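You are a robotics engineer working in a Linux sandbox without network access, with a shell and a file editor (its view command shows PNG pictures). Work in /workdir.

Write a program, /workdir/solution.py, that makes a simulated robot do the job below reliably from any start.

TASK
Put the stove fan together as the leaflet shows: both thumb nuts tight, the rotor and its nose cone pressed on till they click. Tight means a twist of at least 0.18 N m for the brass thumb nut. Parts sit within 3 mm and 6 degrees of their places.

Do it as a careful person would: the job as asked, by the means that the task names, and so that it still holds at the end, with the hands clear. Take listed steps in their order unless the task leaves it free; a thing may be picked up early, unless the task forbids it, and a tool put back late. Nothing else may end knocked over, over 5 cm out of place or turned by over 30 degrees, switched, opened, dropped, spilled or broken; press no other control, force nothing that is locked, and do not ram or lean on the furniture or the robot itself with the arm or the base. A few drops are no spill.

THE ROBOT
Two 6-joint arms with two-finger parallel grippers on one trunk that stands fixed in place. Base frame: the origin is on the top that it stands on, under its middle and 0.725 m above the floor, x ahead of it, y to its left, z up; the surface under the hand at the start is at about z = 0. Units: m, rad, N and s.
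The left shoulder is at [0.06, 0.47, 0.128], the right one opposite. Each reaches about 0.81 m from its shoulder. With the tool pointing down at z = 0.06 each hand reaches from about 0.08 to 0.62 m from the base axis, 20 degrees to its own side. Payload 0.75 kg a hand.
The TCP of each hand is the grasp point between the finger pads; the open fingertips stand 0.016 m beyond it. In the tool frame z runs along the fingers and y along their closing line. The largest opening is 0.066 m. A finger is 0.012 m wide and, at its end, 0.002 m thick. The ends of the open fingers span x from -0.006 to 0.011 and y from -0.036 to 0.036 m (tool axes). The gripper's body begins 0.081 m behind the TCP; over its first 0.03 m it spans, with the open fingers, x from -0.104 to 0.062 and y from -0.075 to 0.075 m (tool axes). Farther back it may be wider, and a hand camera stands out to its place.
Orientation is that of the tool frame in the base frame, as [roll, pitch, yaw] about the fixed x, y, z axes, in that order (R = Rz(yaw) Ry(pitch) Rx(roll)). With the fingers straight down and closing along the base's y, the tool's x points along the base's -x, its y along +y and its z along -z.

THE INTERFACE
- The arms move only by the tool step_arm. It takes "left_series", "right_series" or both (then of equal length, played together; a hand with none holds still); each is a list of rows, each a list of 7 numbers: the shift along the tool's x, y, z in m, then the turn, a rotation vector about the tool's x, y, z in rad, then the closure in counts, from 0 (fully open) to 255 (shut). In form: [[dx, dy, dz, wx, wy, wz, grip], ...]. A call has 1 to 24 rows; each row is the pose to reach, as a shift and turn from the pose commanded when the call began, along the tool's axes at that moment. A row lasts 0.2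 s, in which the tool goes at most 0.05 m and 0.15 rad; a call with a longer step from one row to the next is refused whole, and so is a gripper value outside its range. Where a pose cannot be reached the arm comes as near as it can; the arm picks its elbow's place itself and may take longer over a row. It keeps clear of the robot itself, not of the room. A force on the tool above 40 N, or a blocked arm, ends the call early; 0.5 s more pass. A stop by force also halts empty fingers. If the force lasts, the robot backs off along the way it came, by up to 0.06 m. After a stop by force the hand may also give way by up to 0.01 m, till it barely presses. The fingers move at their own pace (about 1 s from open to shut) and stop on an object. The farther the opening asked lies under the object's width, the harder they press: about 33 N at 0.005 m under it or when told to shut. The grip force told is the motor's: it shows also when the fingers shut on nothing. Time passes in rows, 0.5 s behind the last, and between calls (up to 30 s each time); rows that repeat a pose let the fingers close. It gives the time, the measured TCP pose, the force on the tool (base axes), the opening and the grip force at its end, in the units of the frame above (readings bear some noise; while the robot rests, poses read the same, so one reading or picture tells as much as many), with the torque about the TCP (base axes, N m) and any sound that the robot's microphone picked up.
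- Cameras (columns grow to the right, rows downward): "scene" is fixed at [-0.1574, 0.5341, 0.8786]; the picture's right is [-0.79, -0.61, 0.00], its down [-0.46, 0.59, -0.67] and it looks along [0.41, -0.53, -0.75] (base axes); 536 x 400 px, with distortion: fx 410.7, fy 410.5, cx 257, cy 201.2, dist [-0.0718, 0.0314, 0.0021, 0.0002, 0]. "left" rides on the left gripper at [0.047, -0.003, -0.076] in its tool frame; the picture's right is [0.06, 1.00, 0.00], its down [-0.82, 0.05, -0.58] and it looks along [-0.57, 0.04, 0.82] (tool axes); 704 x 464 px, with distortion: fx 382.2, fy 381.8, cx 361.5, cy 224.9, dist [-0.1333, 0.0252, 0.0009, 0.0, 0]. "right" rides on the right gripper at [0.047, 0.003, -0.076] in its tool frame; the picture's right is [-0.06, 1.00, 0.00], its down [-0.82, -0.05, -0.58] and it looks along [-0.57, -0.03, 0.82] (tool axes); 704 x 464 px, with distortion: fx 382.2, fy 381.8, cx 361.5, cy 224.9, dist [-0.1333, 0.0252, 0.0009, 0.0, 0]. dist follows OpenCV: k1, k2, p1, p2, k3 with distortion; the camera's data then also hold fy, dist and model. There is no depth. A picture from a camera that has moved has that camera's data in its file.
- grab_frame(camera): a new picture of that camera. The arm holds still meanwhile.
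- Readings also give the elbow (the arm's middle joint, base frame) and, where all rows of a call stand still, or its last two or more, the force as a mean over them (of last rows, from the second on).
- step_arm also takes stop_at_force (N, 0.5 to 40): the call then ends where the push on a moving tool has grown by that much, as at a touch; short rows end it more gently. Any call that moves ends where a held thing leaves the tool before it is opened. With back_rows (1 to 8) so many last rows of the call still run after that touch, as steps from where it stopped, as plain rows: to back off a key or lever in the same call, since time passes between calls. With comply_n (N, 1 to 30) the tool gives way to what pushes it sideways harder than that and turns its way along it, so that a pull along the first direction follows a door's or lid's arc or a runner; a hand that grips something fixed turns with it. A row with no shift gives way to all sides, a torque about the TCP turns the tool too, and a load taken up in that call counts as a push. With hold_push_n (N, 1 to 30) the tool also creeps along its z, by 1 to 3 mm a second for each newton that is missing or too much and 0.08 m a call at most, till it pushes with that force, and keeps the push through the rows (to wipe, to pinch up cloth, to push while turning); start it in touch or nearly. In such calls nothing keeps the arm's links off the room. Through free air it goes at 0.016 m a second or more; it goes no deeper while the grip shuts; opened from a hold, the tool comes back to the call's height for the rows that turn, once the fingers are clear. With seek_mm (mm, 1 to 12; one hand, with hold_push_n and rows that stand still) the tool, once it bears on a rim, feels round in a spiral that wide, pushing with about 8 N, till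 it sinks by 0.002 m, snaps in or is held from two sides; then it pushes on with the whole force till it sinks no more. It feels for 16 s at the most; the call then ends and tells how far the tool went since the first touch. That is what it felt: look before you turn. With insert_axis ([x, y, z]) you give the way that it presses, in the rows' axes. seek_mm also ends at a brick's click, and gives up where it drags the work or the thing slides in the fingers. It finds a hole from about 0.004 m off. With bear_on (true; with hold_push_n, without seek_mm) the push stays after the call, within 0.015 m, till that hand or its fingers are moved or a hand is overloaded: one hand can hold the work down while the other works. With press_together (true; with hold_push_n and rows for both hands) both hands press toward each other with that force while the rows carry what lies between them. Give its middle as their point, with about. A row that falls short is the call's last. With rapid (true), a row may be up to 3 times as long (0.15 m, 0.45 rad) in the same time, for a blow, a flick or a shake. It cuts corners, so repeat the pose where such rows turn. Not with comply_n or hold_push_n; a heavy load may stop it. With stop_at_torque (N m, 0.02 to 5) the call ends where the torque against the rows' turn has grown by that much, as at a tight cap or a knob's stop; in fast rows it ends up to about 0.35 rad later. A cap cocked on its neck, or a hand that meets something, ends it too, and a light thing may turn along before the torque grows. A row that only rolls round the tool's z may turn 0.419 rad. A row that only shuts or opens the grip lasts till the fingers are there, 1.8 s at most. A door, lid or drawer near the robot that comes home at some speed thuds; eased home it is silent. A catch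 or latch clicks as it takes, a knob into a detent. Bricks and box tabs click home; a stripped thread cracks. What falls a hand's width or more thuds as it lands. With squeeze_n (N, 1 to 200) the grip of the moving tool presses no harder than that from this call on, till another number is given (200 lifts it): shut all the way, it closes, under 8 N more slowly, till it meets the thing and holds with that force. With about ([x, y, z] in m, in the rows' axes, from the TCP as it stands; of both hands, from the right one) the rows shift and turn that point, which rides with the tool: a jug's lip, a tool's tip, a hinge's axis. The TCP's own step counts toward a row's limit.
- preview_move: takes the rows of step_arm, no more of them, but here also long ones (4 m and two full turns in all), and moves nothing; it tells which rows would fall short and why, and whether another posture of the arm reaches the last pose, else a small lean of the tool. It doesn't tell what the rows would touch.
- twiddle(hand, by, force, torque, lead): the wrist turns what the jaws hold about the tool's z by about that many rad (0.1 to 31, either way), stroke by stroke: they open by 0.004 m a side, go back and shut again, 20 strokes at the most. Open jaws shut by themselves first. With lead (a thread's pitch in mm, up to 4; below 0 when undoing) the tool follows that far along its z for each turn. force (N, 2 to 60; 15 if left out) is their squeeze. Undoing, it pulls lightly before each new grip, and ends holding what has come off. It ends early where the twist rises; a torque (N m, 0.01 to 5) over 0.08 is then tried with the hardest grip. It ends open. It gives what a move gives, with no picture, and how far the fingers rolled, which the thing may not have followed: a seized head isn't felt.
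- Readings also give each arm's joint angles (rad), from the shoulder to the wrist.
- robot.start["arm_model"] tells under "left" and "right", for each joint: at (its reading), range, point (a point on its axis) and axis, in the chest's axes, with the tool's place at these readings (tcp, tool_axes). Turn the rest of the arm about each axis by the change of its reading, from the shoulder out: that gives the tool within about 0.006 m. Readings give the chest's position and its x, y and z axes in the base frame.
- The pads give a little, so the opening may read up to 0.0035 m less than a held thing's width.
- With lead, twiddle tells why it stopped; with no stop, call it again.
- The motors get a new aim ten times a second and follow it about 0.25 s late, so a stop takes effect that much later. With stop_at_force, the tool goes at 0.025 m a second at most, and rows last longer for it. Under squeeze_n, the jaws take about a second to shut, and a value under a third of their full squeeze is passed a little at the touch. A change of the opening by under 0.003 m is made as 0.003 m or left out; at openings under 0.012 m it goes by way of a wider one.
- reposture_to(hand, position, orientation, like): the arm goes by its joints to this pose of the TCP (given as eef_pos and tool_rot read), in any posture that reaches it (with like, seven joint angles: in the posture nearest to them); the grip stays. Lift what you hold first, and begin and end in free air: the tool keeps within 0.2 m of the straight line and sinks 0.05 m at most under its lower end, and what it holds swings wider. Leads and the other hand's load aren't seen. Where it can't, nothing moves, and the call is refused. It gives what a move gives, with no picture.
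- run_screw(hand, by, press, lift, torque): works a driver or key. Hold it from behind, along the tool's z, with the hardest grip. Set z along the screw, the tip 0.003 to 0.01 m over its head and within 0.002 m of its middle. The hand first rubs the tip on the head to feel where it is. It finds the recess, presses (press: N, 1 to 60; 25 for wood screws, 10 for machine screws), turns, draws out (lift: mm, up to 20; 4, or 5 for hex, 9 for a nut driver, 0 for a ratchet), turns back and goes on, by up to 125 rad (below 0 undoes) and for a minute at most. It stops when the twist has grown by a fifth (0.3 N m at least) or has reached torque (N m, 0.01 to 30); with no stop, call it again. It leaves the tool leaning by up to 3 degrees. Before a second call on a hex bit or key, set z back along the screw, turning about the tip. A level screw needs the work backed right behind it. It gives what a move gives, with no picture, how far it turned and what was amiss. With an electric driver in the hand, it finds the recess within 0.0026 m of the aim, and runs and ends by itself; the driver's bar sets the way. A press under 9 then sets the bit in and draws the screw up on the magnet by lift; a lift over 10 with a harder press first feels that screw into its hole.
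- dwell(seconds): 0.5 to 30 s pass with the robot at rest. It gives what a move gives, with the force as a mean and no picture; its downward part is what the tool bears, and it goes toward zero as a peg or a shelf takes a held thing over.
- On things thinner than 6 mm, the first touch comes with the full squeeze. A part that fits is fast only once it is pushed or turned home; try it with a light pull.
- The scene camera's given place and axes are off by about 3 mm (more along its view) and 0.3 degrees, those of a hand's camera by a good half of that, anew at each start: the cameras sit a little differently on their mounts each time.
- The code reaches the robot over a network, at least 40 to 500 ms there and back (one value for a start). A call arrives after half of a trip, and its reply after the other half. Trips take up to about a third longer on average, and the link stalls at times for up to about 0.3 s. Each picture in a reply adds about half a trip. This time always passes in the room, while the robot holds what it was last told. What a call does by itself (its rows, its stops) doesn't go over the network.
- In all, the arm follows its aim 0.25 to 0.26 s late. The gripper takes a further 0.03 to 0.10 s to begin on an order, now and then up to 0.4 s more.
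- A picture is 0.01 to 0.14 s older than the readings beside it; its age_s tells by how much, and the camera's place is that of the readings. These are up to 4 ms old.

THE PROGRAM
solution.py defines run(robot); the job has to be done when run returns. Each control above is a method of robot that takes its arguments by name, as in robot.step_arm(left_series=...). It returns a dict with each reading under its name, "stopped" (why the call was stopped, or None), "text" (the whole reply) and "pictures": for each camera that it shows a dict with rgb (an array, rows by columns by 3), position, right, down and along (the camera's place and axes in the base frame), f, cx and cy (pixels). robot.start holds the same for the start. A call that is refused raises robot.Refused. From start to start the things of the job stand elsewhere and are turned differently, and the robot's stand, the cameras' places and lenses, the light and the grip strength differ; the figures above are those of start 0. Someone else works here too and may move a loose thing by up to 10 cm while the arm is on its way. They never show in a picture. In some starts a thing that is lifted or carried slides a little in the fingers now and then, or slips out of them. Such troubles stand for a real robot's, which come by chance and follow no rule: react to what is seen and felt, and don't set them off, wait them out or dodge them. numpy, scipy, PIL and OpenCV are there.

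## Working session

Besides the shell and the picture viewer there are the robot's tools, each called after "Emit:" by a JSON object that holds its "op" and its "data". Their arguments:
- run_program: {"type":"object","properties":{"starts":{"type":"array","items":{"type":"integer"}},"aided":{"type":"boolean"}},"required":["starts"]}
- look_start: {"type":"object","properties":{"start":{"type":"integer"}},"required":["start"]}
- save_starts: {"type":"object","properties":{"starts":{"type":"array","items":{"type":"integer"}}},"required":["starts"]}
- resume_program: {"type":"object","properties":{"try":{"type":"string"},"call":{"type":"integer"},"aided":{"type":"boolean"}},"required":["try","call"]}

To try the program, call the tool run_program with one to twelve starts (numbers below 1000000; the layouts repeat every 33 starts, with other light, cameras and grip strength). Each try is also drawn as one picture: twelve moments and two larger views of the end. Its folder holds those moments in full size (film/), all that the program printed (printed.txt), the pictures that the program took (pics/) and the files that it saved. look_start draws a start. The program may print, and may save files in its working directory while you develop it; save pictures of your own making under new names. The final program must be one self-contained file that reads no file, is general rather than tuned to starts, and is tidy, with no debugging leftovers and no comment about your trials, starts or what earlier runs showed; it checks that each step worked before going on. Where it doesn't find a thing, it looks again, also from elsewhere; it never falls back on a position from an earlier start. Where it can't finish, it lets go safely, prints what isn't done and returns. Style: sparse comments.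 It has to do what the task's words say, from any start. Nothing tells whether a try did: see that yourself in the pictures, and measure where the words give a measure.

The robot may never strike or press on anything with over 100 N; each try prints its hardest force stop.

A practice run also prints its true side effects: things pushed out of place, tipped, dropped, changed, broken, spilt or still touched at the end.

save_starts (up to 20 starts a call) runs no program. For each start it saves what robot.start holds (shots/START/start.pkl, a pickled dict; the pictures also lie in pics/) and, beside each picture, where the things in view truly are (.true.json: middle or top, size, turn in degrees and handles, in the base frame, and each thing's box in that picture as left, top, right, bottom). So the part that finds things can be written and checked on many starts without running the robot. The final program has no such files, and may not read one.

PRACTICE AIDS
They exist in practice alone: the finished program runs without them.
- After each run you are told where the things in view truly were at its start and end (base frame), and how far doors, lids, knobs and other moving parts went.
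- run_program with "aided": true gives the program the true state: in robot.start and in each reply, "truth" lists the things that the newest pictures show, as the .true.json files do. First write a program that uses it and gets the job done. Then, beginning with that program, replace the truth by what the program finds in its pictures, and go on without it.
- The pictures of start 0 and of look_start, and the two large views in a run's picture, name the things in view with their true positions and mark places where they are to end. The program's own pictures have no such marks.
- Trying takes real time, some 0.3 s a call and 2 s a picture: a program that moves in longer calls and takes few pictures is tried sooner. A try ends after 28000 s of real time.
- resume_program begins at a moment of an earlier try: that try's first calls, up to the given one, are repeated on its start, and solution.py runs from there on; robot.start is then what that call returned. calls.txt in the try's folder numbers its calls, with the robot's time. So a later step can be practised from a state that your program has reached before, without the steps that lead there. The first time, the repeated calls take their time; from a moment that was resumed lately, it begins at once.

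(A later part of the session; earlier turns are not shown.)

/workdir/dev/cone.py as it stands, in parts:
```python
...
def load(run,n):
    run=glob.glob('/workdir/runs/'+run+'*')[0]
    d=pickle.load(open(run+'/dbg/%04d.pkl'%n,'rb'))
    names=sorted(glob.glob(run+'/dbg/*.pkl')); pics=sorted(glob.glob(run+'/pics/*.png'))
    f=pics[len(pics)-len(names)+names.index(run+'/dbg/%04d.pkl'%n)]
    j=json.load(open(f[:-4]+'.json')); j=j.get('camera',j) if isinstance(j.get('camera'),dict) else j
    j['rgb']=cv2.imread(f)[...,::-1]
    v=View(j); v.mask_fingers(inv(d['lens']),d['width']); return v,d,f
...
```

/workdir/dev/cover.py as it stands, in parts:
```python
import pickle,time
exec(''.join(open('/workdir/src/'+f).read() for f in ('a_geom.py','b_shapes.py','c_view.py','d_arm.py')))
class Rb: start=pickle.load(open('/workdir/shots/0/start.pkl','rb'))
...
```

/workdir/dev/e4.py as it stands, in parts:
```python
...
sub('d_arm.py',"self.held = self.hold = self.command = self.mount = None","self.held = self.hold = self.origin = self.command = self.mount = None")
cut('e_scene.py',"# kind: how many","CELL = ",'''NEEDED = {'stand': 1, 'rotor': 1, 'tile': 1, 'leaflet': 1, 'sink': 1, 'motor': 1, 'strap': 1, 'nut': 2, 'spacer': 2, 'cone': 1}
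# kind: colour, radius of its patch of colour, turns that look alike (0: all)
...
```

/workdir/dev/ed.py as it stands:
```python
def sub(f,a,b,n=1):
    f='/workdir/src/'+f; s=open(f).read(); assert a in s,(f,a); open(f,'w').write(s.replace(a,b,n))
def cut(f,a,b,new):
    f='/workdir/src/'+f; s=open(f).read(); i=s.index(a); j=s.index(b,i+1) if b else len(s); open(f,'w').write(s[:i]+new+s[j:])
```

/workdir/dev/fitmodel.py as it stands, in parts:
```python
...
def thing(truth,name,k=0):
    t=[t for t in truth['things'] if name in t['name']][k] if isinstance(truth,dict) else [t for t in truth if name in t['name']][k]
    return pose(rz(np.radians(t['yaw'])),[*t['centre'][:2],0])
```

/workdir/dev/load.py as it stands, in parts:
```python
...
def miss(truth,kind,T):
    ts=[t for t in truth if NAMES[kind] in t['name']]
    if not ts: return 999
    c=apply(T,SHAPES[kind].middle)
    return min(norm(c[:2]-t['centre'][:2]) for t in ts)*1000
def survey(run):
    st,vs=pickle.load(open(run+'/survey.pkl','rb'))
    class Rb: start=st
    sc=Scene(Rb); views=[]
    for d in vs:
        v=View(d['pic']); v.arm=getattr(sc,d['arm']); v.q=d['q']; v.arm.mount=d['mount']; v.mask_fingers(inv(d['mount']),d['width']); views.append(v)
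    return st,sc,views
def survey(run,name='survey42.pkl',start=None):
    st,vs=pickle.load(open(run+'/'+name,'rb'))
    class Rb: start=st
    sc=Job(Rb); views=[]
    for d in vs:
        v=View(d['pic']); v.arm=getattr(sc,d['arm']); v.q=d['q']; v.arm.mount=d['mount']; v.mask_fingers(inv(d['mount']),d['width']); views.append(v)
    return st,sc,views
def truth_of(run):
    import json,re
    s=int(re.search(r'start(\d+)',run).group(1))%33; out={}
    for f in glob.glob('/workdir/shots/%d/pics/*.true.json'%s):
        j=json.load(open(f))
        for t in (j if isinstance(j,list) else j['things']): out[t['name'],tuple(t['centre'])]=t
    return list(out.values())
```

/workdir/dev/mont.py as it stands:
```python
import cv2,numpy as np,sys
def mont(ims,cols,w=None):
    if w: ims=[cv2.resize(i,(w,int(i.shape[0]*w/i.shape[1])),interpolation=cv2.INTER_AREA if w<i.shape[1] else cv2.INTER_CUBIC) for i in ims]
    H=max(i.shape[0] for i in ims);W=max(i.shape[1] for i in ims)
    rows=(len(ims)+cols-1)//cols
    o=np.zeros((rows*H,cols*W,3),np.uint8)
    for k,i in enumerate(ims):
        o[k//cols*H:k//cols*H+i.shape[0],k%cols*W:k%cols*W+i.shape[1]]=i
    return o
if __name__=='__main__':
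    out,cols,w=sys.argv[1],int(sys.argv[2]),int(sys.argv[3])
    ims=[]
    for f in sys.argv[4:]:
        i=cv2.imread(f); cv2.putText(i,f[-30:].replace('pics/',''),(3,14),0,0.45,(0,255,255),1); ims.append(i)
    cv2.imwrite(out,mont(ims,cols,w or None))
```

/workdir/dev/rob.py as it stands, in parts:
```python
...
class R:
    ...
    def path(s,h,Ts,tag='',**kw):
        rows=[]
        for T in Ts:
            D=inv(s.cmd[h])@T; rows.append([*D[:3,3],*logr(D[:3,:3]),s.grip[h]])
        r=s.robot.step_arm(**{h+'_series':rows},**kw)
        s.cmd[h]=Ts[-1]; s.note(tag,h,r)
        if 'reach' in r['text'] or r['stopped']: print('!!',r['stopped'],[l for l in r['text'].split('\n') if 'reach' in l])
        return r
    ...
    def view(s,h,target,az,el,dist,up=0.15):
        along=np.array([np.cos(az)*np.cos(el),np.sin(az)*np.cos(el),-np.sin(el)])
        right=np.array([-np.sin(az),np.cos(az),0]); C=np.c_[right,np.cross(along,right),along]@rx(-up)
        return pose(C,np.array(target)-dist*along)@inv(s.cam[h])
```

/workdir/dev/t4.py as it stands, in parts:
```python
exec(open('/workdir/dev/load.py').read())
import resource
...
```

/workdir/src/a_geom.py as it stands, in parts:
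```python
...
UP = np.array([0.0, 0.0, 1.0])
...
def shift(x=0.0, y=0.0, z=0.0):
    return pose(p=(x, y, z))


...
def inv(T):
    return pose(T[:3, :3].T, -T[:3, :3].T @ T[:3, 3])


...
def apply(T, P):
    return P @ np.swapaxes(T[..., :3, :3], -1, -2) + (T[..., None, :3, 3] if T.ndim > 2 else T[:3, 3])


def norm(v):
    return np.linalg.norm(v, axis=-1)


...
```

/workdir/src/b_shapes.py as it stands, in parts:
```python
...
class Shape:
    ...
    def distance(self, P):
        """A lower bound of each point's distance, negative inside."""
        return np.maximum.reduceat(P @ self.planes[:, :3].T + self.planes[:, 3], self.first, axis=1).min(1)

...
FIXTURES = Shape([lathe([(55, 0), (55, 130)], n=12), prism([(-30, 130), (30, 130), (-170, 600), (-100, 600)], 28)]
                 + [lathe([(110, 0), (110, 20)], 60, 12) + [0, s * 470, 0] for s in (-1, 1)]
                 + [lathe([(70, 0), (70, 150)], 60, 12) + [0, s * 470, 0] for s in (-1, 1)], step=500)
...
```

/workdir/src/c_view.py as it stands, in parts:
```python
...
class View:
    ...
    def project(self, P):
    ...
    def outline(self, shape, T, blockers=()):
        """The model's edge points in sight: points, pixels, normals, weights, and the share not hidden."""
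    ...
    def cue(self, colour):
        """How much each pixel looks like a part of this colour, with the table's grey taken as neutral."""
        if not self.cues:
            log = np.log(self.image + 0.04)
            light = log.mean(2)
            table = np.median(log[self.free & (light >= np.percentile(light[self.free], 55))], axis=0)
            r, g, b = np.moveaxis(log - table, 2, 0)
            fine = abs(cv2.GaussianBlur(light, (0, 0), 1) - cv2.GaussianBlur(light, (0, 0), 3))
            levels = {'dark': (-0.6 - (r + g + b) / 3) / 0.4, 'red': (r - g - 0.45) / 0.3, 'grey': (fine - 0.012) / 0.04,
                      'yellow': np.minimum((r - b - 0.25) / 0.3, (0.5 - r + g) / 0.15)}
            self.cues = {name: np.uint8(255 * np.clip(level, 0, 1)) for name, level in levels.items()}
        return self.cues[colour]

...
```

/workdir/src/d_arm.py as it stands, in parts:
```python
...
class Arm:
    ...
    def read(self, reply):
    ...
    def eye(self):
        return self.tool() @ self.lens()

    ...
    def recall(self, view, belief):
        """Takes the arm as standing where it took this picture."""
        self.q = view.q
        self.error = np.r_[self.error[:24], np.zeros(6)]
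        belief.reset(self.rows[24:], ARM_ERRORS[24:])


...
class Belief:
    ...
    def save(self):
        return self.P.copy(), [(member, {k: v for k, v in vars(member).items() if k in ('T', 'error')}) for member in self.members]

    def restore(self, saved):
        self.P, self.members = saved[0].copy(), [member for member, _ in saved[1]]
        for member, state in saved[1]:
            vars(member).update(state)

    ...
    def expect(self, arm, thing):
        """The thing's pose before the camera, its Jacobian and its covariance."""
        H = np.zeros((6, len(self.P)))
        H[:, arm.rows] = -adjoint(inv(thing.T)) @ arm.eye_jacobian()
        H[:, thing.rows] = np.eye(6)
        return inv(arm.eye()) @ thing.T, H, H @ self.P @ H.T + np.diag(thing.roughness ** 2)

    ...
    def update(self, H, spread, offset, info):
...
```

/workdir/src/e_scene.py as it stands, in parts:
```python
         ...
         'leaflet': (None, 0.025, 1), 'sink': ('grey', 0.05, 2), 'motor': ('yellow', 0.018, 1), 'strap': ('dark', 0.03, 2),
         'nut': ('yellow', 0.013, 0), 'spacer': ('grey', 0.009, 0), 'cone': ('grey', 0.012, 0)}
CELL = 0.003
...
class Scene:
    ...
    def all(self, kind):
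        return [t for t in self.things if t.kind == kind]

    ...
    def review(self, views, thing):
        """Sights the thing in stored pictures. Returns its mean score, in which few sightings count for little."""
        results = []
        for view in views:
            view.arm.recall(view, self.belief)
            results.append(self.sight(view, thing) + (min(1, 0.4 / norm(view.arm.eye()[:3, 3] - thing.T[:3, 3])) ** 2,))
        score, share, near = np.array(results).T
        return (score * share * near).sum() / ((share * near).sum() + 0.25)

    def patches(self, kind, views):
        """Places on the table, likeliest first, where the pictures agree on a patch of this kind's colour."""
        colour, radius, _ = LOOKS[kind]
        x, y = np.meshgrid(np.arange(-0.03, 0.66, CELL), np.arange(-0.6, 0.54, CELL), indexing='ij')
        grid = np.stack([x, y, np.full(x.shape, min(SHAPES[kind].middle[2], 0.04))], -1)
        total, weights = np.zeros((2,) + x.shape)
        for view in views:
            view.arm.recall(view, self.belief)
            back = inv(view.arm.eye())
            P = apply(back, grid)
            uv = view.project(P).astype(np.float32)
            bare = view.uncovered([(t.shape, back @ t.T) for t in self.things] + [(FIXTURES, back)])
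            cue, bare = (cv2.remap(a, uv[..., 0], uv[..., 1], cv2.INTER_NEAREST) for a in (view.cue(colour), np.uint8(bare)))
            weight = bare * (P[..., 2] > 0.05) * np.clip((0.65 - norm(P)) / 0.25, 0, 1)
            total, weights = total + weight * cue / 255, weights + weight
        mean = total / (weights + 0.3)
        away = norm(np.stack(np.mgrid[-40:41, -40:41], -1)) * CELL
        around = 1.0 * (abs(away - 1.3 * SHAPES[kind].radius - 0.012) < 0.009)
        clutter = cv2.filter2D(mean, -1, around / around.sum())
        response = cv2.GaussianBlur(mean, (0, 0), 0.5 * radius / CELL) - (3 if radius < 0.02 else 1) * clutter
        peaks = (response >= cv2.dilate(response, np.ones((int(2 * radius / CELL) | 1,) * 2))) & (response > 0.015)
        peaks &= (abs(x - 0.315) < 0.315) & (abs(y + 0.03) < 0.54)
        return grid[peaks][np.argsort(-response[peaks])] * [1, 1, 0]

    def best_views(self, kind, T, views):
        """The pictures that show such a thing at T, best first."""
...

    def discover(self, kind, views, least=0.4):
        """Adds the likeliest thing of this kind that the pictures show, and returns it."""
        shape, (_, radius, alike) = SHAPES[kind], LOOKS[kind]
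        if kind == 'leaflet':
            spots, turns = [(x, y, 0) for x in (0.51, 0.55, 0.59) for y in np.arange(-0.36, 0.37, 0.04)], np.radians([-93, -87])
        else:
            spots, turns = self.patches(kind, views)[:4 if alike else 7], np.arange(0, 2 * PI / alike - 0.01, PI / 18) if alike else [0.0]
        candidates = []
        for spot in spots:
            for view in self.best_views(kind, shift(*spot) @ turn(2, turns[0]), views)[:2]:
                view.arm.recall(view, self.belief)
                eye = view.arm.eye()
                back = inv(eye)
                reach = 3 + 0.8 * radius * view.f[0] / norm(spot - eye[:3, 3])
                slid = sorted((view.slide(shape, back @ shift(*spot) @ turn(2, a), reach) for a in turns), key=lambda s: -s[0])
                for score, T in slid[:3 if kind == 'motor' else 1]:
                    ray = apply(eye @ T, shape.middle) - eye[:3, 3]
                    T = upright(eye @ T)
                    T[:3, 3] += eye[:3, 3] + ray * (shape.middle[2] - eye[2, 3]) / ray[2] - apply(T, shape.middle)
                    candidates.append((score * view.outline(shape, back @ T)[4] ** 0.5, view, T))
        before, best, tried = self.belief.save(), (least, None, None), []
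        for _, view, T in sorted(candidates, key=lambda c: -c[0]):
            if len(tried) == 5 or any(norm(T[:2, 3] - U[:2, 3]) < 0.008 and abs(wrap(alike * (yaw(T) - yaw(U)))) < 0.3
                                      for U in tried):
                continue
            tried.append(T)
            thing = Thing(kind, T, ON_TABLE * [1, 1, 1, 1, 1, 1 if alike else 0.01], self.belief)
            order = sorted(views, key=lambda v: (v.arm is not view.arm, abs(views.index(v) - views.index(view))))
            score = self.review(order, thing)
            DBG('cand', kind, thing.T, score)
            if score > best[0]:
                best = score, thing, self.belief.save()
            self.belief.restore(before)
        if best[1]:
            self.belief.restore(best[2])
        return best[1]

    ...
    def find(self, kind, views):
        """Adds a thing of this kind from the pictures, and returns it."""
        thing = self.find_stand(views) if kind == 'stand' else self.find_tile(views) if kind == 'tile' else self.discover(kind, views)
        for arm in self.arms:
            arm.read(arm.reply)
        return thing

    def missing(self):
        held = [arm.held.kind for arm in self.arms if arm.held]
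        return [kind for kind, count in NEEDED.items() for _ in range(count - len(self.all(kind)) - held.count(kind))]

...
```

```bash
cd /workdir/dev; export OMP_NUM_THREADS=1 OPENBLAS_NUM_THREADS=1; cat > t5.py <<'E'
exec(open('/workdir/dev/load.py').read())
ims=[]
def crop(v,P,half=28):
    uv=v.project(apply(inv(v.arm.eye()),P))
    im=cv2.getRectSubPix(np.ascontiguousarray(v.rgb[...,::-1]),(2*half,2*half),tuple(map(float,uv)))
    return cv2.resize(im,(168,168),interpolation=cv2.INTER_CUBIC)[::-1,::-1].copy()
for run in sys.argv[2:]:
    run,name=os.path.split(run)
    st,sc,views=survey(run,name); truth=truth_of(run); print(run[-12:],end=' ')
    for kind in sc.missing()[:-1]: sc.find(kind,views)
    pickle.dump(sc.belief.save()[0],open('/tmp/x','wb'))
    c=[t for t in truth if 'cone' in t['name']][0]['centre']
    p=sc.patches('cone',views); d=norm(p[:,:2]-c[:2]); print('true',c,'rank',d.argmin(),d.min())
    for v in sc.best_views('cone',shift(c[0],c[1]),views)[:3]:
        v.arm.recall(v,sc.belief); ims.append(crop(v,np.array(c)))
    def DBG(tag,*a):
        if tag=='cand': print('   ',(a[1][:2,3]*1e3).round(),'%.2f'%a[2],end='')
    t=sc.find('cone',views); print()
    def DBG(*a): pass
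    while len(ims)%4!=3: ims.append(np.zeros((168,168,3),np.uint8))
    v=sc.best_views('cone',t.T,views)[0]; v.arm.recall(v,sc.belief); ims.append(crop(v,t.T[:3,3]+[0,0,0.01]))
cv2.imwrite(sys.argv[1],np.vstack([np.hstack(ims[i:i+4]) for i in range(0,len(ims),4)]))
E
R=../runs; timeout 500 python3 t5.py /tmp/a.png $R/025_start{0,2,4}/survey42.pkl > /tmp/o1 & timeout 500 python3 t5.py /tmp/b.png $R/013_start{6,31}/survey.pkl $R/025_start5/survey42.pkl > /tmp/o2; wait; cat /tmp/o1 /tmp/o2; python3 -c "
import cv2,numpy as np
cv2.imwrite('/workdir/view/m1.png',np.hstack([cv2.imread('/tmp/a.png'),cv2.imread('/tmp/b.png')]))"
```

```text
s/025_start0 true [0.405, -0.354, 0.01] rank 0 0.010816653826391732
    [ 395. -428.] 0.39    [112. 377.] 0.45    [ 243. -567.] 0.20    [ 180. -438.] 0.14    [ 237. -550.] 0.20
s/025_start2 true [0.203, -0.384, 0.01] rank 0 0.005000000000000088
    [ 495. -169.] 0.47    [ 198. -385.] 0.45    [413. 227.] 0.43    [ 217. -576.] 0.17    [ 200. -357.] 0.27
s/025_start4 true [0.289, -0.12, 0.01] rank 0 0.004999999999999949
    [270. -12.] 0.50    [ 454. -117.] 0.32    [342. 279.] 0.33    [ 284. -352.] 0.00    [ 152. -438.] 0.55
s/013_start6 true [0.577, -0.173, 0.01] rank 23 0.008062257748298399
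    [ 375. -211.] 0.41    [ 337. -440.] 0.51    [246.  60.] 0.35    [ 184. -363.] 0.27    [459. 404.] 0.20
/013_start31 true [0.563, -0.11, 0.01] rank 0 0.004472135954999689
    [ 569. -108.] 0.50    [ 22. 380.] 0.00    [ 159. -136.] 0.21    [ 192. -486.] 0.21    [ 154. -437.] 0.56
s/025_start5 true [0.413, -0.433, 0.01] rank 0 0.0064031242374326895
    [ 430. -320.] 0.48    [ 666. -140.] 0.13    [305.  95.] 0.30    [ 243. -157.] 0.30    [101. 375.] 0.51Traceback (most recent call last):
  File "/workdir/dev/t5.py", line 21, in <module>
    v=sc.best_views('cone',t.T,views)[0]; v.arm.recall(v,sc.belief); ims.append(crop(v,t.T[:3,3]+[0,0,0.01]))
      ~~~~~~~~~~~~~~~~~~~~~~~~~~~~~~~^^^
IndexError: list index out of range
[ WARN:0@0.010] global loadsave.cpp:275 findDecoder imread_('/tmp/a.png'): can't open/read file: check file path/integrity
Traceback (most recent call last):
  File "<string>", line 3, in <module>
    cv2.imwrite('/workdir/view/m1.png',np.hstack([cv2.imread('/tmp/a.png'),cv2.imread('/tmp/b.png')]))
                                       ~~~~~~~~~^^^^^^^^^^^^^^^^^^^^^^^^^^^^^^^^^^^^^^^^^^^^^^^^^^^^^
ValueError: all the input arrays must have same number of dimensions, but the array at index 0 has 1 dimension(s) and the array at index 1 has 3 dimension(s)
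```

View /workdir/view/m1.png

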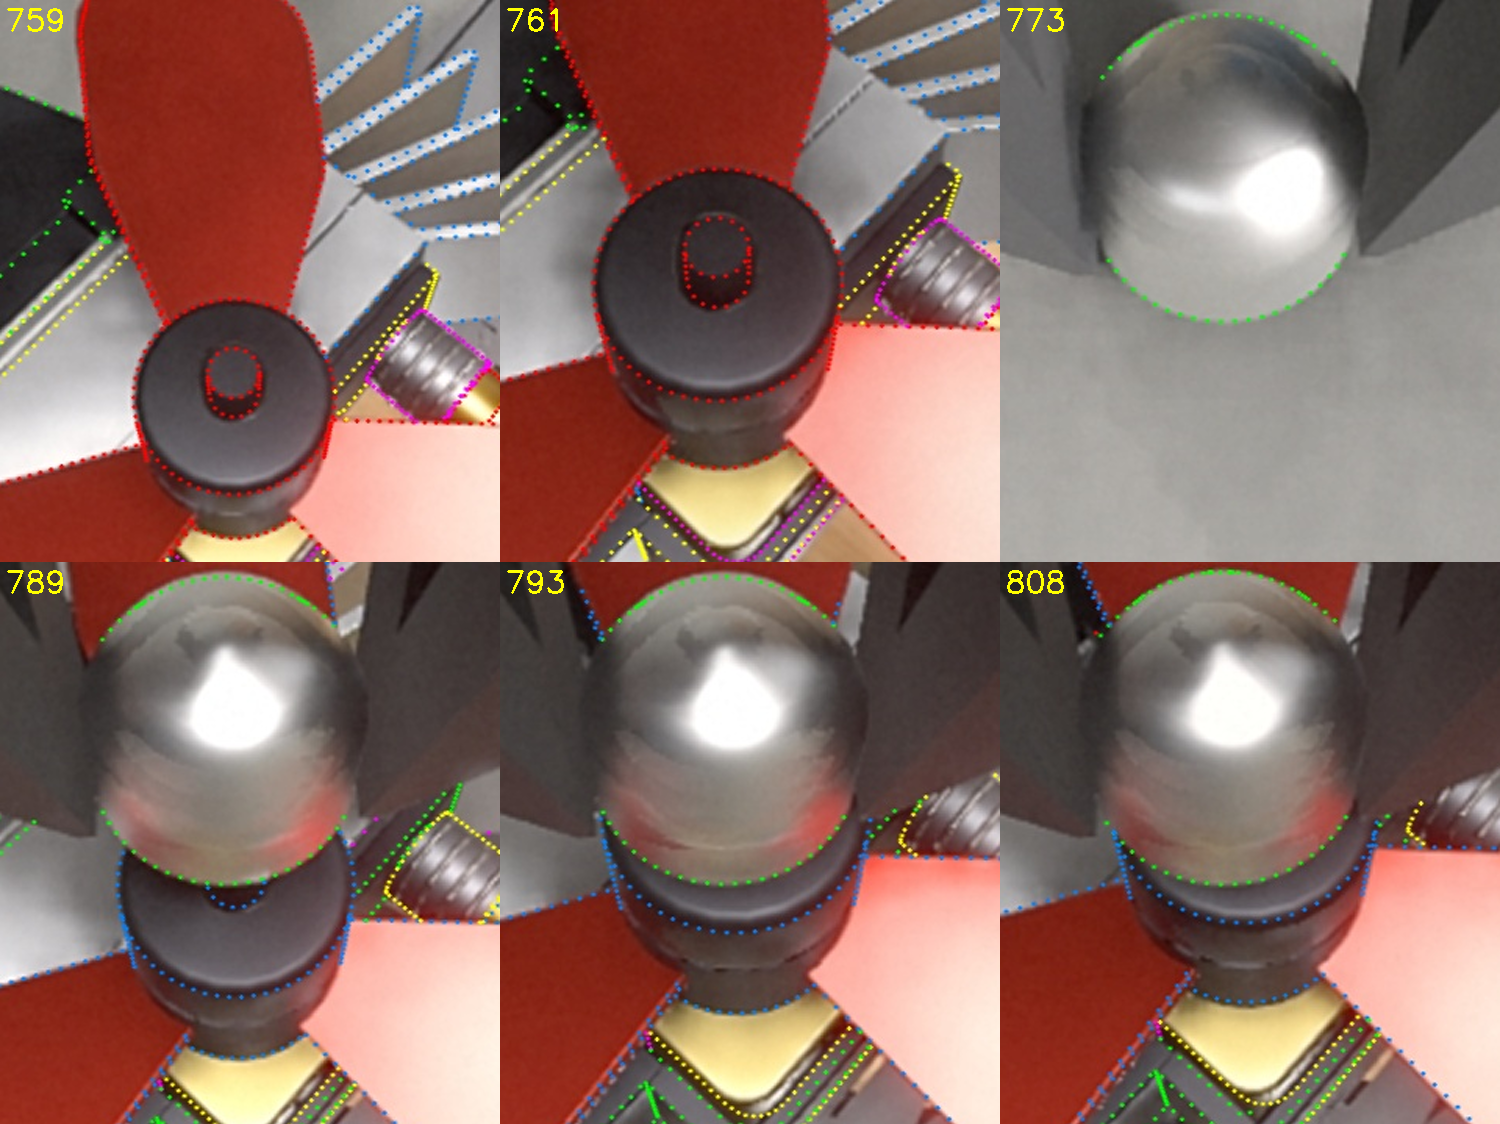

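```bash
cd /workdir/dev; export OMP_NUM_THREADS=1 OPENBLAS_NUM_THREADS=1; sed -i "s/v=sc.best_views('cone',t.T,views)\[0\]/t.present=False; v=(sc.best_views('cone',t.T,views)+views)[0]/" t5.py
R=../runs; timeout 500 python3 t5.py /tmp/a.png $R/025_start{0,2,4}/survey42.pkl > /tmp/o1 & timeout 500 python3 t5.py /tmp/b.png $R/013_start{6,31}/survey.pkl $R/025_start5/survey42.pkl > /tmp/o2; wait;  python3 -c "
import cv2,numpy as np
cv2.imwrite('/workdir/view/m1.png',np.hstack([cv2.imread('/tmp/a.png'),cv2.imread('/tmp/b.png')]))"
```

```text
(no output)
```

View /workdir/view/m1.png

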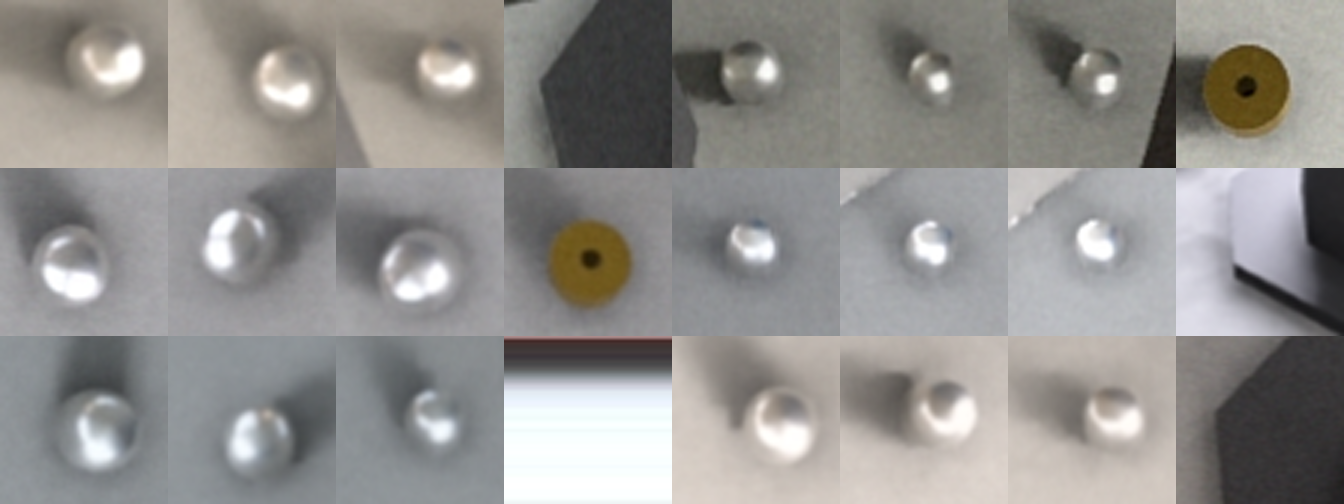

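```bash
cd /workdir/dev; export OMP_NUM_THREADS=1 OPENBLAS_NUM_THREADS=1; python3 - <<'E'
from ed import sub,cut
sub('c_view.py',"""                      'yellow': np.minimum""","""                      'shiny': (light - cv2.GaussianBlur(light, (0, 0), 10) - 0.06) / 0.12,
                      'yellow': np.minimum""")
sub('e_scene.py',"'cone': ('grey', 0.012, 0)","'cone': ('shiny', 0.012, 0)")
sub('e_scene.py','''"""Places on the table, likeliest first, where the pictures agree on a patch of this kind's colour."""''','''"""Vacant places on the table where the pictures agree on a patch of this kind's colour, and how likely each is."""''')
sub('e_scene.py',"""        return grid[peaks][np.argsort(-response[peaks])] * [1, 1, 0]
""","""        ranked = sorted(zip(response[peaks], grid[peaks] * [1, 1, 0]), key=lambda p: -p[0])
        ranked = [(worth, spot) for worth, spot in ranked if self.vacant(spot)]
        return [(spot, np.sqrt(worth / ranked[0][0])) for worth, spot in ranked]

    def vacant(self, spot):
        shapes = [(t.shape, t.T) for t in self.things if t.kind != 'rest'] + [(FIXTURES, np.eye(4))]
        return all(shape.distance(apply(inv(T), spot[None] + 0.007 * UP))[0] > 0.004 for shape, T in shapes)
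""")
sub('e_scene.py',"""            spots, turns = [(x, y, 0) for x in (0.51, 0.55, 0.59) for y in np.arange(-0.36, 0.37, 0.04)], np.radians([-93, -87])
""","""            spots = [((x, y, 0), 1) for x in (0.51, 0.55, 0.59) for y in np.arange(-0.36, 0.37, 0.04)]
            turns = np.radians([-93, -87])
""")
sub('e_scene.py',"for spot in spots:","for spot, worth in spots:")
sub('e_scene.py',"candidates.append((score * view.outline(shape, back @ T)[4] ** 0.5, view, T))","candidates.append((worth * score * view.outline(shape, back @ T)[4] ** 0.5, worth, view, T))")
sub('e_scene.py',"(least, None, None), []","(0, None, None), []")
sub('e_scene.py',"for _, view, T in sorted(candidates","for _, worth, view, T in sorted(candidates")
sub('e_scene.py',"""            DBG('cand', kind, thing.T, score)
            if score > best[0]:
                best = score, thing, self.belief.save()
            self.belief.restore(before)
""","""            DBG('cand', kind, thing.T, score, worth)
            after = self.belief.save()
            self.belief.restore(before)
            if score > least and worth * score > best[0] and self.vacant(thing.T[:3, 3]):
                best = worth * score, thing, after
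""")
sub('e_scene.py',"def discover(self, kind, views, least=0.4):","def discover(self, kind, views):")
sub('e_scene.py',"if score > least and worth","if score > (0.25 if kind == 'cone' else 0.4) and worth")
E
cat > t4.py <<'E'
exec(open('/workdir/dev/load.py').read())
def DBG(tag,*a):
    if tag=='cand' and a[0] in os.environ.get('K','').split(','): print('[%d %.2f %.2f]'%(miss(truth,a[0],a[1]),a[2],a[3]),end='')
for run in sys.argv[1:]:
    run,name=os.path.split(run)
    st,sc,views=survey(run,name); truth=truth_of(run); print(run[-8:],end=' ')
    for kind in sc.missing():
        t=sc.find(kind,views); m=None if t is None else round(miss(truth,kind,t.T))
        if m is None or m>30 or kind in os.environ.get('K',''): print(kind,m,end='; ',flush=True)
    print()
E
R=../runs; export K=cone; timeout 500 python3 t4.py $R/025_start{0,1,2,3,4,5}/survey42.pkl > /tmp/o1 & timeout 500 python3 t4.py $R/013_start{6,12,16,20,27,31}/survey.pkl > /tmp/o2; wait; cat /tmp/o1 /tmp/o2
```

```text
5_start0 [74 0.39 1.00][208 0.29 0.83][610 0.43 0.78][216 0.03 0.79][211 0.23 0.79]cone None; 
5_start1 [11 0.48 0.94][471 0.23 0.84][493 0.22 0.84][410 0.78 0.98][398 0.34 0.89]cone 12; 
5_start2 nut None; [5 0.46 0.87][249 0.27 0.99][145 0.17 0.95][228 0.00 1.00][190 0.16 0.99]cone 6; 
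5_start3 [264 0.13 0.95][254 0.18 0.91][291 0.24 0.93][291 0.18 0.95][186 0.41 1.00]cone None; 
5_start4 [109 0.49 0.76][211 0.15 0.90][228 0.00 1.00][197 0.11 0.85][210 0.48 0.85]cone None; 
5_start5 [114 0.48 1.00][325 0.40 0.93][225 0.18 1.00][323 0.29 0.96][212 0.45 0.93]cone None; 
3_start6 [233 0.15 1.00][287 0.44 0.89][629 0.45 0.88][664 0.58 0.88][85 0.52 0.91]cone 630; 
_start12 leaflet 999; nut None; [351 0.40 0.81][268 0.25 0.75][235 0.29 0.81][216 0.00 1.00][176 0.17 0.81]cone 268; 
_start16 spacer 380; [192 0.38 1.00][246 0.14 0.97][191 0.42 0.93][783 0.25 0.85][528 0.29 0.84]cone 783; 
_start20 [7 0.54 1.00][1142 0.35 0.91][850 0.47 0.84][267 0.28 0.89][235 0.36 0.88]cone 8; 
_start27 [5 0.65 0.88][211 0.12 1.00][181 0.42 0.98][584 0.47 0.97][188 0.23 0.98]cone 5; 
_start31 [6 0.50 1.00][373 0.11 0.91][382 0.04 0.91][280 0.06 0.91][337 0.47 0.91]cone 6; 
```

```bash
cd /workdir/dev; export OMP_NUM_THREADS=1 OPENBLAS_NUM_THREADS=1; python3 - <<'E'
from ed import sub,cut
sub('c_view.py',"(light - cv2.GaussianBlur(light, (0, 0), 10) - 0.06) / 0.12","(cv2.morphologyEx(light, cv2.MORPH_TOPHAT, np.ones((17, 17))) - 0.12) / 0.15")
E
cat > t6.py <<'E'
exec(open('/workdir/dev/load.py').read())
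# cache the scene after the large things are found; print patch ranks of the small ones
for run in sys.argv[1:]:
    run,name=os.path.split(run)
    st,sc,views=survey(run,name); truth=truth_of(run); print(run[-8:],end=' ')
    for kind in sc.missing()[:7]: sc.find(kind,views)
    for kind in ('nut','spacer','cone'):
        p=sc.patches(kind,views); print(kind,' '.join('%s%.2f'%('*'*(miss(truth,kind,shift(*s))<25),w) for s,w in p[:7]),end=' | ')
        if kind!='cone': sc.find(kind,views); sc.find(kind,views)
    print()
E
R=../runs; timeout 500 python3 t6.py $R/025_start{0,1,2,3,4,5}/survey42.pkl > /tmp/o1 & timeout 500 python3 t6.py $R/013_start{6,12,16,20,27,31}/survey.pkl > /tmp/o2; wait; cat /tmp/o1 /tmp/o2
```

```text
5_start0 3_start6 Traceback (most recent call last):
  File "/workdir/dev/t6.py", line 8, in <module>
    p=sc.patches(kind,views); print(kind,' '.join('%s%.2f'%('*'*(miss(truth,kind,shift(*s))<25),w) for s,w in p[:7]),end=' | ')
                                         ~~~~~~~~^^^^^^^^^^^^^^^^^^^^^^^^^^^^^^^^^^^^^^^^^^^^^^^^^^^^^^^^^^^^^^^^^^^
  File "/workdir/dev/t6.py", line 8, in <genexpr>
    p=sc.patches(kind,views); print(kind,' '.join('%s%.2f'%('*'*(miss(truth,kind,shift(*s))<25),w) for s,w in p[:7]),end=' | ')
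                                                            ~~~^^~~~~~~~~~~~~~~~~~~~~~~~~~~~~~~
TypeError: can't multiply sequence by non-int of type 'numpy.bool'
Traceback (most recent call last):
  File "/workdir/dev/t6.py", line 8, in <module>
    p=sc.patches(kind,views); print(kind,' '.join('%s%.2f'%('*'*(miss(truth,kind,shift(*s))<25),w) for s,w in p[:7]),end=' | ')
                                         ~~~~~~~~^^^^^^^^^^^^^^^^^^^^^^^^^^^^^^^^^^^^^^^^^^^^^^^^^^^^^^^^^^^^^^^^^^^
  File "/workdir/dev/t6.py", line 8, in <genexpr>
    p=sc.patches(kind,views); print(kind,' '.join('%s%.2f'%('*'*(miss(truth,kind,shift(*s))<25),w) for s,w in p[:7]),end=' | ')
                                                            ~~~^^~~~~~~~~~~~~~~~~~~~~~~~~~~~~~~
TypeError: can't multiply sequence by non-int of type 'numpy.bool'
```

```bash
cd /workdir/dev; export OMP_NUM_THREADS=1 OPENBLAS_NUM_THREADS=1; sed -i "s/'\*'\*(miss/'*'*int(miss/" t6.py
R=../runs; timeout 500 python3 t6.py $R/025_start{0,1,2,3,4,5}/survey42.pkl > /tmp/o1 & timeout 500 python3 t6.py $R/013_start{6,12,16,20,27,31}/survey.pkl > /tmp/o2; wait; cat /tmp/o1 /tmp/o2
```

```text
5_start0 nut *1.00 *0.97 | spacer *1.00 0.89 0.81 0.80 0.79 *0.79 0.76 | cone *1.00 0.69 0.60 0.55 0.50 0.50 0.41 | 
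5_start1 nut *1.00 *0.95 | spacer 1.00 0.97 0.95 0.94 *0.92 *0.85 0.84 | cone 1.00 *0.91 0.43 0.40 0.40 0.39 0.38 | 
5_start2 nut *1.00 *0.99 | spacer *1.00 0.82 *0.75 0.61 0.56 0.55 0.55 | cone *1.00 0.97 0.71 0.48 0.47 0.46 0.42 | 
5_start3 nut *1.00 *0.97 | spacer 1.00 *0.98 *0.85 0.80 0.77 0.75 0.72 | cone *1.00 0.75 0.52 0.51 0.47 0.46 0.45 | 
5_start4 nut *1.00 *0.99 | spacer *1.00 *0.81 0.79 0.77 0.76 0.76 0.75 | cone *1.00 0.53 0.48 0.45 0.45 0.44 0.44 | 
5_start5 nut *1.00 *0.99 | spacer *1.00 *0.97 0.80 0.68 0.68 0.62 0.62 | cone *1.00 0.50 0.49 0.39 0.37 0.36 0.34 | 
3_start6 nut *1.00 *0.99 | spacer 1.00 0.97 0.92 0.92 0.91 0.90 0.88 | cone *1.00 0.86 0.59 0.51 0.51 0.48 0.45 | 
_start12 nut *1.00 *1.00 | spacer *1.00 0.97 *0.88 0.78 0.72 0.67 0.67 | cone *1.00 0.53 0.53 0.40 0.38 0.37 0.36 | 
_start16 nut *1.00 *0.99 | spacer *1.00 *0.92 0.80 0.75 0.56 0.52 0.51 | cone 1.00 0.78 0.73 0.60 0.54 0.52 0.52 | 
_start20 nut *1.00 *0.92 | spacer *1.00 *0.91 0.86 0.80 0.80 0.70 0.65 | cone *1.00 0.60 0.47 0.46 0.40 0.38 0.36 | 
_start27 nut *1.00 *0.84 | spacer *1.00 0.80 0.78 0.76 0.72 *0.70 0.68 | cone *1.00 0.62 0.53 0.50 0.43 0.34 0.33 | 
_start31 nut *1.00 *0.99 | spacer *1.00 *0.95 0.75 0.70 0.66 0.62 0.59 | cone *1.00 0.84 0.65 0.36 0.35 0.34 0.33 | 
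```

```bash
cd /workdir/dev; export OMP_NUM_THREADS=1 OPENBLAS_NUM_THREADS=1; cat > t5.py <<'E'
exec(open('/workdir/dev/load.py').read())
ims=[]
def crop(v,P,half=20):
    uv=v.project(apply(inv(v.arm.eye()),P))
    im=cv2.getRectSubPix(np.ascontiguousarray(v.rgb[...,::-1]),(2*half,2*half),tuple(map(float,uv)))
    return cv2.resize(im,(110,110),interpolation=cv2.INTER_CUBIC)[::-1,::-1].copy()
for run in sys.argv[2:]:
    run,name=os.path.split(run)
    st,sc,views=survey(run,name); truth=truth_of(run); print(run[-12:],end=' ')
    for kind in sc.missing()[:7]: sc.find(kind,views)
    row=[]
    for c in [t['centre'] for t in truth if 'spacer' in t['name']][:2]:
        for v in sc.best_views('spacer',shift(c[0],c[1]),views)[:2]:
            v.arm.recall(v,sc.belief); row.append(crop(v,np.array(c)))
    def DBG(tag,*a):
        if tag=='cand': print('[%d %.2f]'%(miss(truth,a[0],a[1]),a[2]),end='')
    sc.find('nut',views); sc.find('nut',views); print()
    def DBG(*a): pass
    for s,w in [p for p in sc.patches('spacer',views) if min(miss(truth,k,shift(*p[0])) for k in ('spacer','cone'))>25][:2]:
        v=(sc.best_views('spacer',shift(*s),views)+views)[0]; v.arm.recall(v,sc.belief); row.append(crop(v,s+[0,0,0.007],40))
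    while len(row)<6: row.append(row[0]*0)
    ims.append(np.hstack(row))
cv2.imwrite(sys.argv[1],np.vstack(ims))
E
R=../runs; timeout 500 python3 t5.py /tmp/a.png $R/025_start{0,1,2,3}/survey42.pkl > /tmp/o1 & timeout 500 python3 t5.py /tmp/b.png $R/013_start{6,12,16,27}/survey.pkl > /tmp/o2; wait; cat /tmp/o1 /tmp/o2; python3 -c "
import cv2,numpy as np
cv2.imwrite('/workdir/view/m1.png',np.hstack([cv2.imread('/tmp/a.png'),cv2.imread('/tmp/b.png')]))"
```

```text
s/025_start0 [10 0.79][9 0.76][9 0.76]
s/025_start1 [13 0.76][11 0.80][12 0.76]
s/025_start2 [3 0.82][3 0.82][3 0.81]
s/025_start3 [8 0.89][10 0.81][10 0.81]
s/013_start6 [8 0.89][7 0.85][7 0.85]
/013_start12 [8 0.89][7 0.89][7 0.88]
/013_start16 [2 0.86][3 0.83][3 0.83]
/013_start27 [3 0.83][3 0.72][4 0.72]
```

View /workdir/view/m1.png

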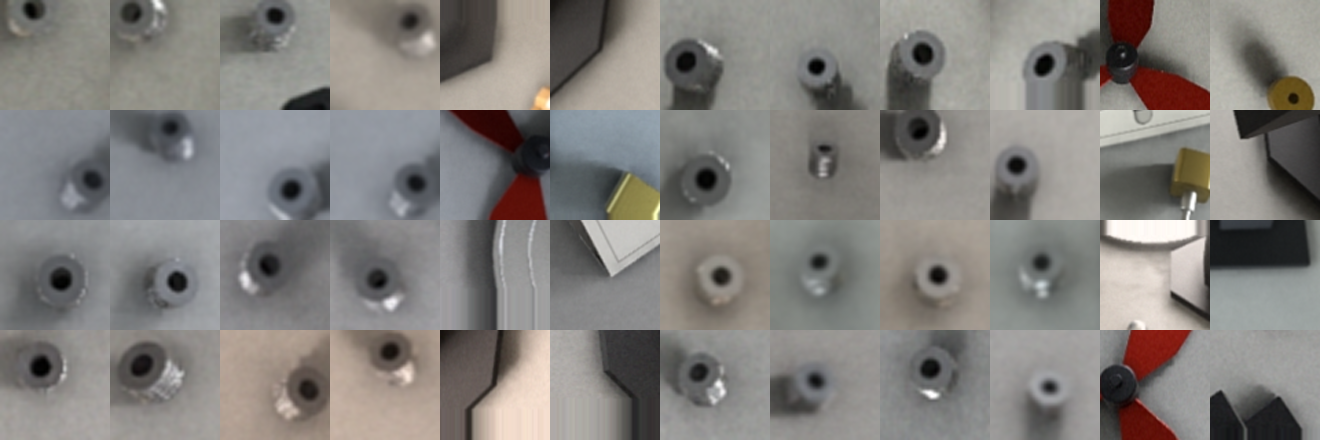

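```bash
cd /workdir/dev; export OMP_NUM_THREADS=1 OPENBLAS_NUM_THREADS=1; python3 - <<'E'
from ed import sub,cut
sub('c_view.py',"""                      'yellow': np.minimum""","""                      'holed': (cv2.morphologyEx(light, cv2.MORPH_BLACKHAT, np.ones((13, 13))) - 0.3) / 0.3,
                      'yellow': np.minimum""")
sub('e_scene.py',"'spacer': ('grey', 0.009, 0)","'spacer': ('holed', 0.009, 0)")
sub('e_scene.py',"""            order = sorted(""","""            view.arm.recall(view, self.belief)
            self.belief.update(*self.belief.expect(view.arm, thing)[1:], np.zeros(6), np.diag([1, 1, 0, 0, 0, 0]) / 0.003 ** 2)
            order = sorted(""")
E
R=../runs; export K=cone,spacer; timeout 500 python3 t4.py $R/025_start{0,1,2,3,4,5}/survey42.pkl > /tmp/o1 & timeout 500 python3 t4.py $R/013_start{6,12,16,20,27,31}/survey.pkl > /tmp/o2; wait; cat /tmp/o1 /tmp/o2
```

```text
5_start0 [13 0.67 1.00][16 0.70 0.93][586 0.28 0.86][573 0.20 0.86][237 0.25 0.71]spacer 13; [16 0.70 1.00][528 0.18 0.53][238 0.26 0.73][102 0.28 0.64][556 0.00 0.76]spacer 17; [12 0.44 1.00][755 0.29 0.47][766 0.25 0.68][354 0.20 0.66][818 0.36 0.50]cone 12; 
5_start1 [12 0.70 1.00][12 0.70 0.93][254 0.00 0.65][234 0.27 0.65][331 0.30 0.97]spacer 13; [11 0.70 0.92][303 0.33 0.66][273 0.17 0.37][331 0.36 1.00][372 0.33 1.00]spacer 12; [12 0.48 0.90][477 0.28 1.00][490 0.21 1.00][407 0.00 0.39][150 0.30 0.41]cone 12; 
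5_start2 [6 0.78 1.00][7 0.74 0.89][475 0.36 0.85][456 0.39 0.85][427 0.22 0.56]spacer 6; [7 0.74 1.00][475 0.35 0.95][458 0.32 0.95][427 0.23 0.62][439 0.24 0.62]spacer 7; [8 0.44 1.00][189 0.34 0.98][648 0.40 0.62][207 0.00 0.98][202 0.35 0.44]cone 8; 
5_start3 [6 0.79 0.94][9 0.82 0.99][496 0.34 0.74][178 0.45 0.46][440 0.29 0.73]spacer 10; [6 0.79 0.93][496 0.35 0.70][186 0.32 0.46][520 0.23 1.00][439 0.30 0.71]spacer 7; [10 0.50 1.00][399 0.10 0.39][152 0.20 0.75][287 0.23 0.46][302 0.00 0.50]cone 10; 
5_start4 [6 0.72 1.00][6 0.73 0.97][71 0.41 0.51][67 0.50 0.51][261 0.25 0.35]spacer 7; [6 0.73 1.00][70 0.44 0.52][67 0.50 0.52][254 0.25 0.47][261 0.24 0.35]spacer 7; [6 0.52 1.00][561 0.35 0.54][601 0.23 0.45][248 0.46 0.47][114 0.19 0.44]cone 7; 
5_start5 [2 0.79 1.00][3 0.77 0.88][372 0.20 0.30][74 0.40 0.32][418 0.07 0.34]spacer 3; [3 0.77 1.00][550 0.37 0.32][373 0.21 0.34][74 0.40 0.36][556 0.03 0.32]spacer 3; [4 0.49 1.00][604 0.28 0.40][434 0.31 0.37][711 0.40 0.38][430 0.40 0.36]cone 5; 
3_start6 [6 0.76 0.89][20 0.44 1.00][8 0.82 1.00][354 0.46 0.84][174 0.30 0.88]spacer 8; [6 0.76 1.00][353 0.41 0.94][20 0.42 0.89][174 0.30 1.00][45 0.39 0.67]spacer 7; [9 0.65 1.00][503 0.48 0.47][702 0.29 0.59][506 0.32 0.47][385 0.31 0.46]cone 9; 
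_start12 leaflet 999; [5 0.77 0.97][11 0.76 0.91][204 0.33 0.72][144 0.27 1.00][194 0.38 0.72]spacer 5; [11 0.77 0.93][204 0.34 0.72][143 0.26 1.00][194 0.38 0.72][384 0.33 0.49]spacer 11; [10 0.63 1.00][258 0.30 0.66][594 0.25 0.54][246 0.23 0.66][337 0.33 0.47]cone 10; 
_start16 [1 0.65 0.88][1 0.64 0.90][556 0.27 0.93][549 0.24 1.00][553 0.16 0.77]spacer 2; [1 0.65 0.88][556 0.27 0.95][549 0.24 1.00][556 0.27 0.78][561 0.29 0.95]spacer 1; [1 0.60 1.00][383 0.28 0.57][162 0.06 0.58][443 0.17 0.58][149 0.37 0.58]cone 1; 
_start20 [8 0.82 0.94][7 0.79 1.00][498 0.45 0.60][258 0.00 0.44][486 0.37 0.60]spacer 8; [8 0.82 1.00][498 0.45 0.65][258 0.00 0.47][488 0.34 0.65][210 0.33 0.35]spacer 8; [7 0.54 1.00][285 0.30 0.59][916 0.31 0.43][219 0.31 0.37][463 0.26 0.46]cone 8; 
_start27 [5 0.72 0.84][4 0.71 0.78][18 0.37 0.78][187 0.40 0.62][476 0.45 1.00]spacer 6; [4 0.71 0.78][18 0.37 0.78][186 0.41 0.61][477 0.40 1.00][478 0.40 1.00]spacer 5; [5 0.65 1.00][224 0.46 0.62][222 0.30 0.62][420 0.19 0.52][574 0.37 0.32]cone 5; 
_start31 [4 0.74 1.00][4 0.69 0.93][513 0.31 0.98][520 0.27 0.98][485 0.21 0.72]spacer 5; [3 0.69 0.92][522 0.26 0.88][514 0.30 1.00][520 0.27 1.00][439 0.25 0.65]spacer 4; [7 0.49 1.00][560 0.18 0.65][528 0.12 0.42][572 0.16 0.84][531 0.26 0.65]cone 8; 
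```

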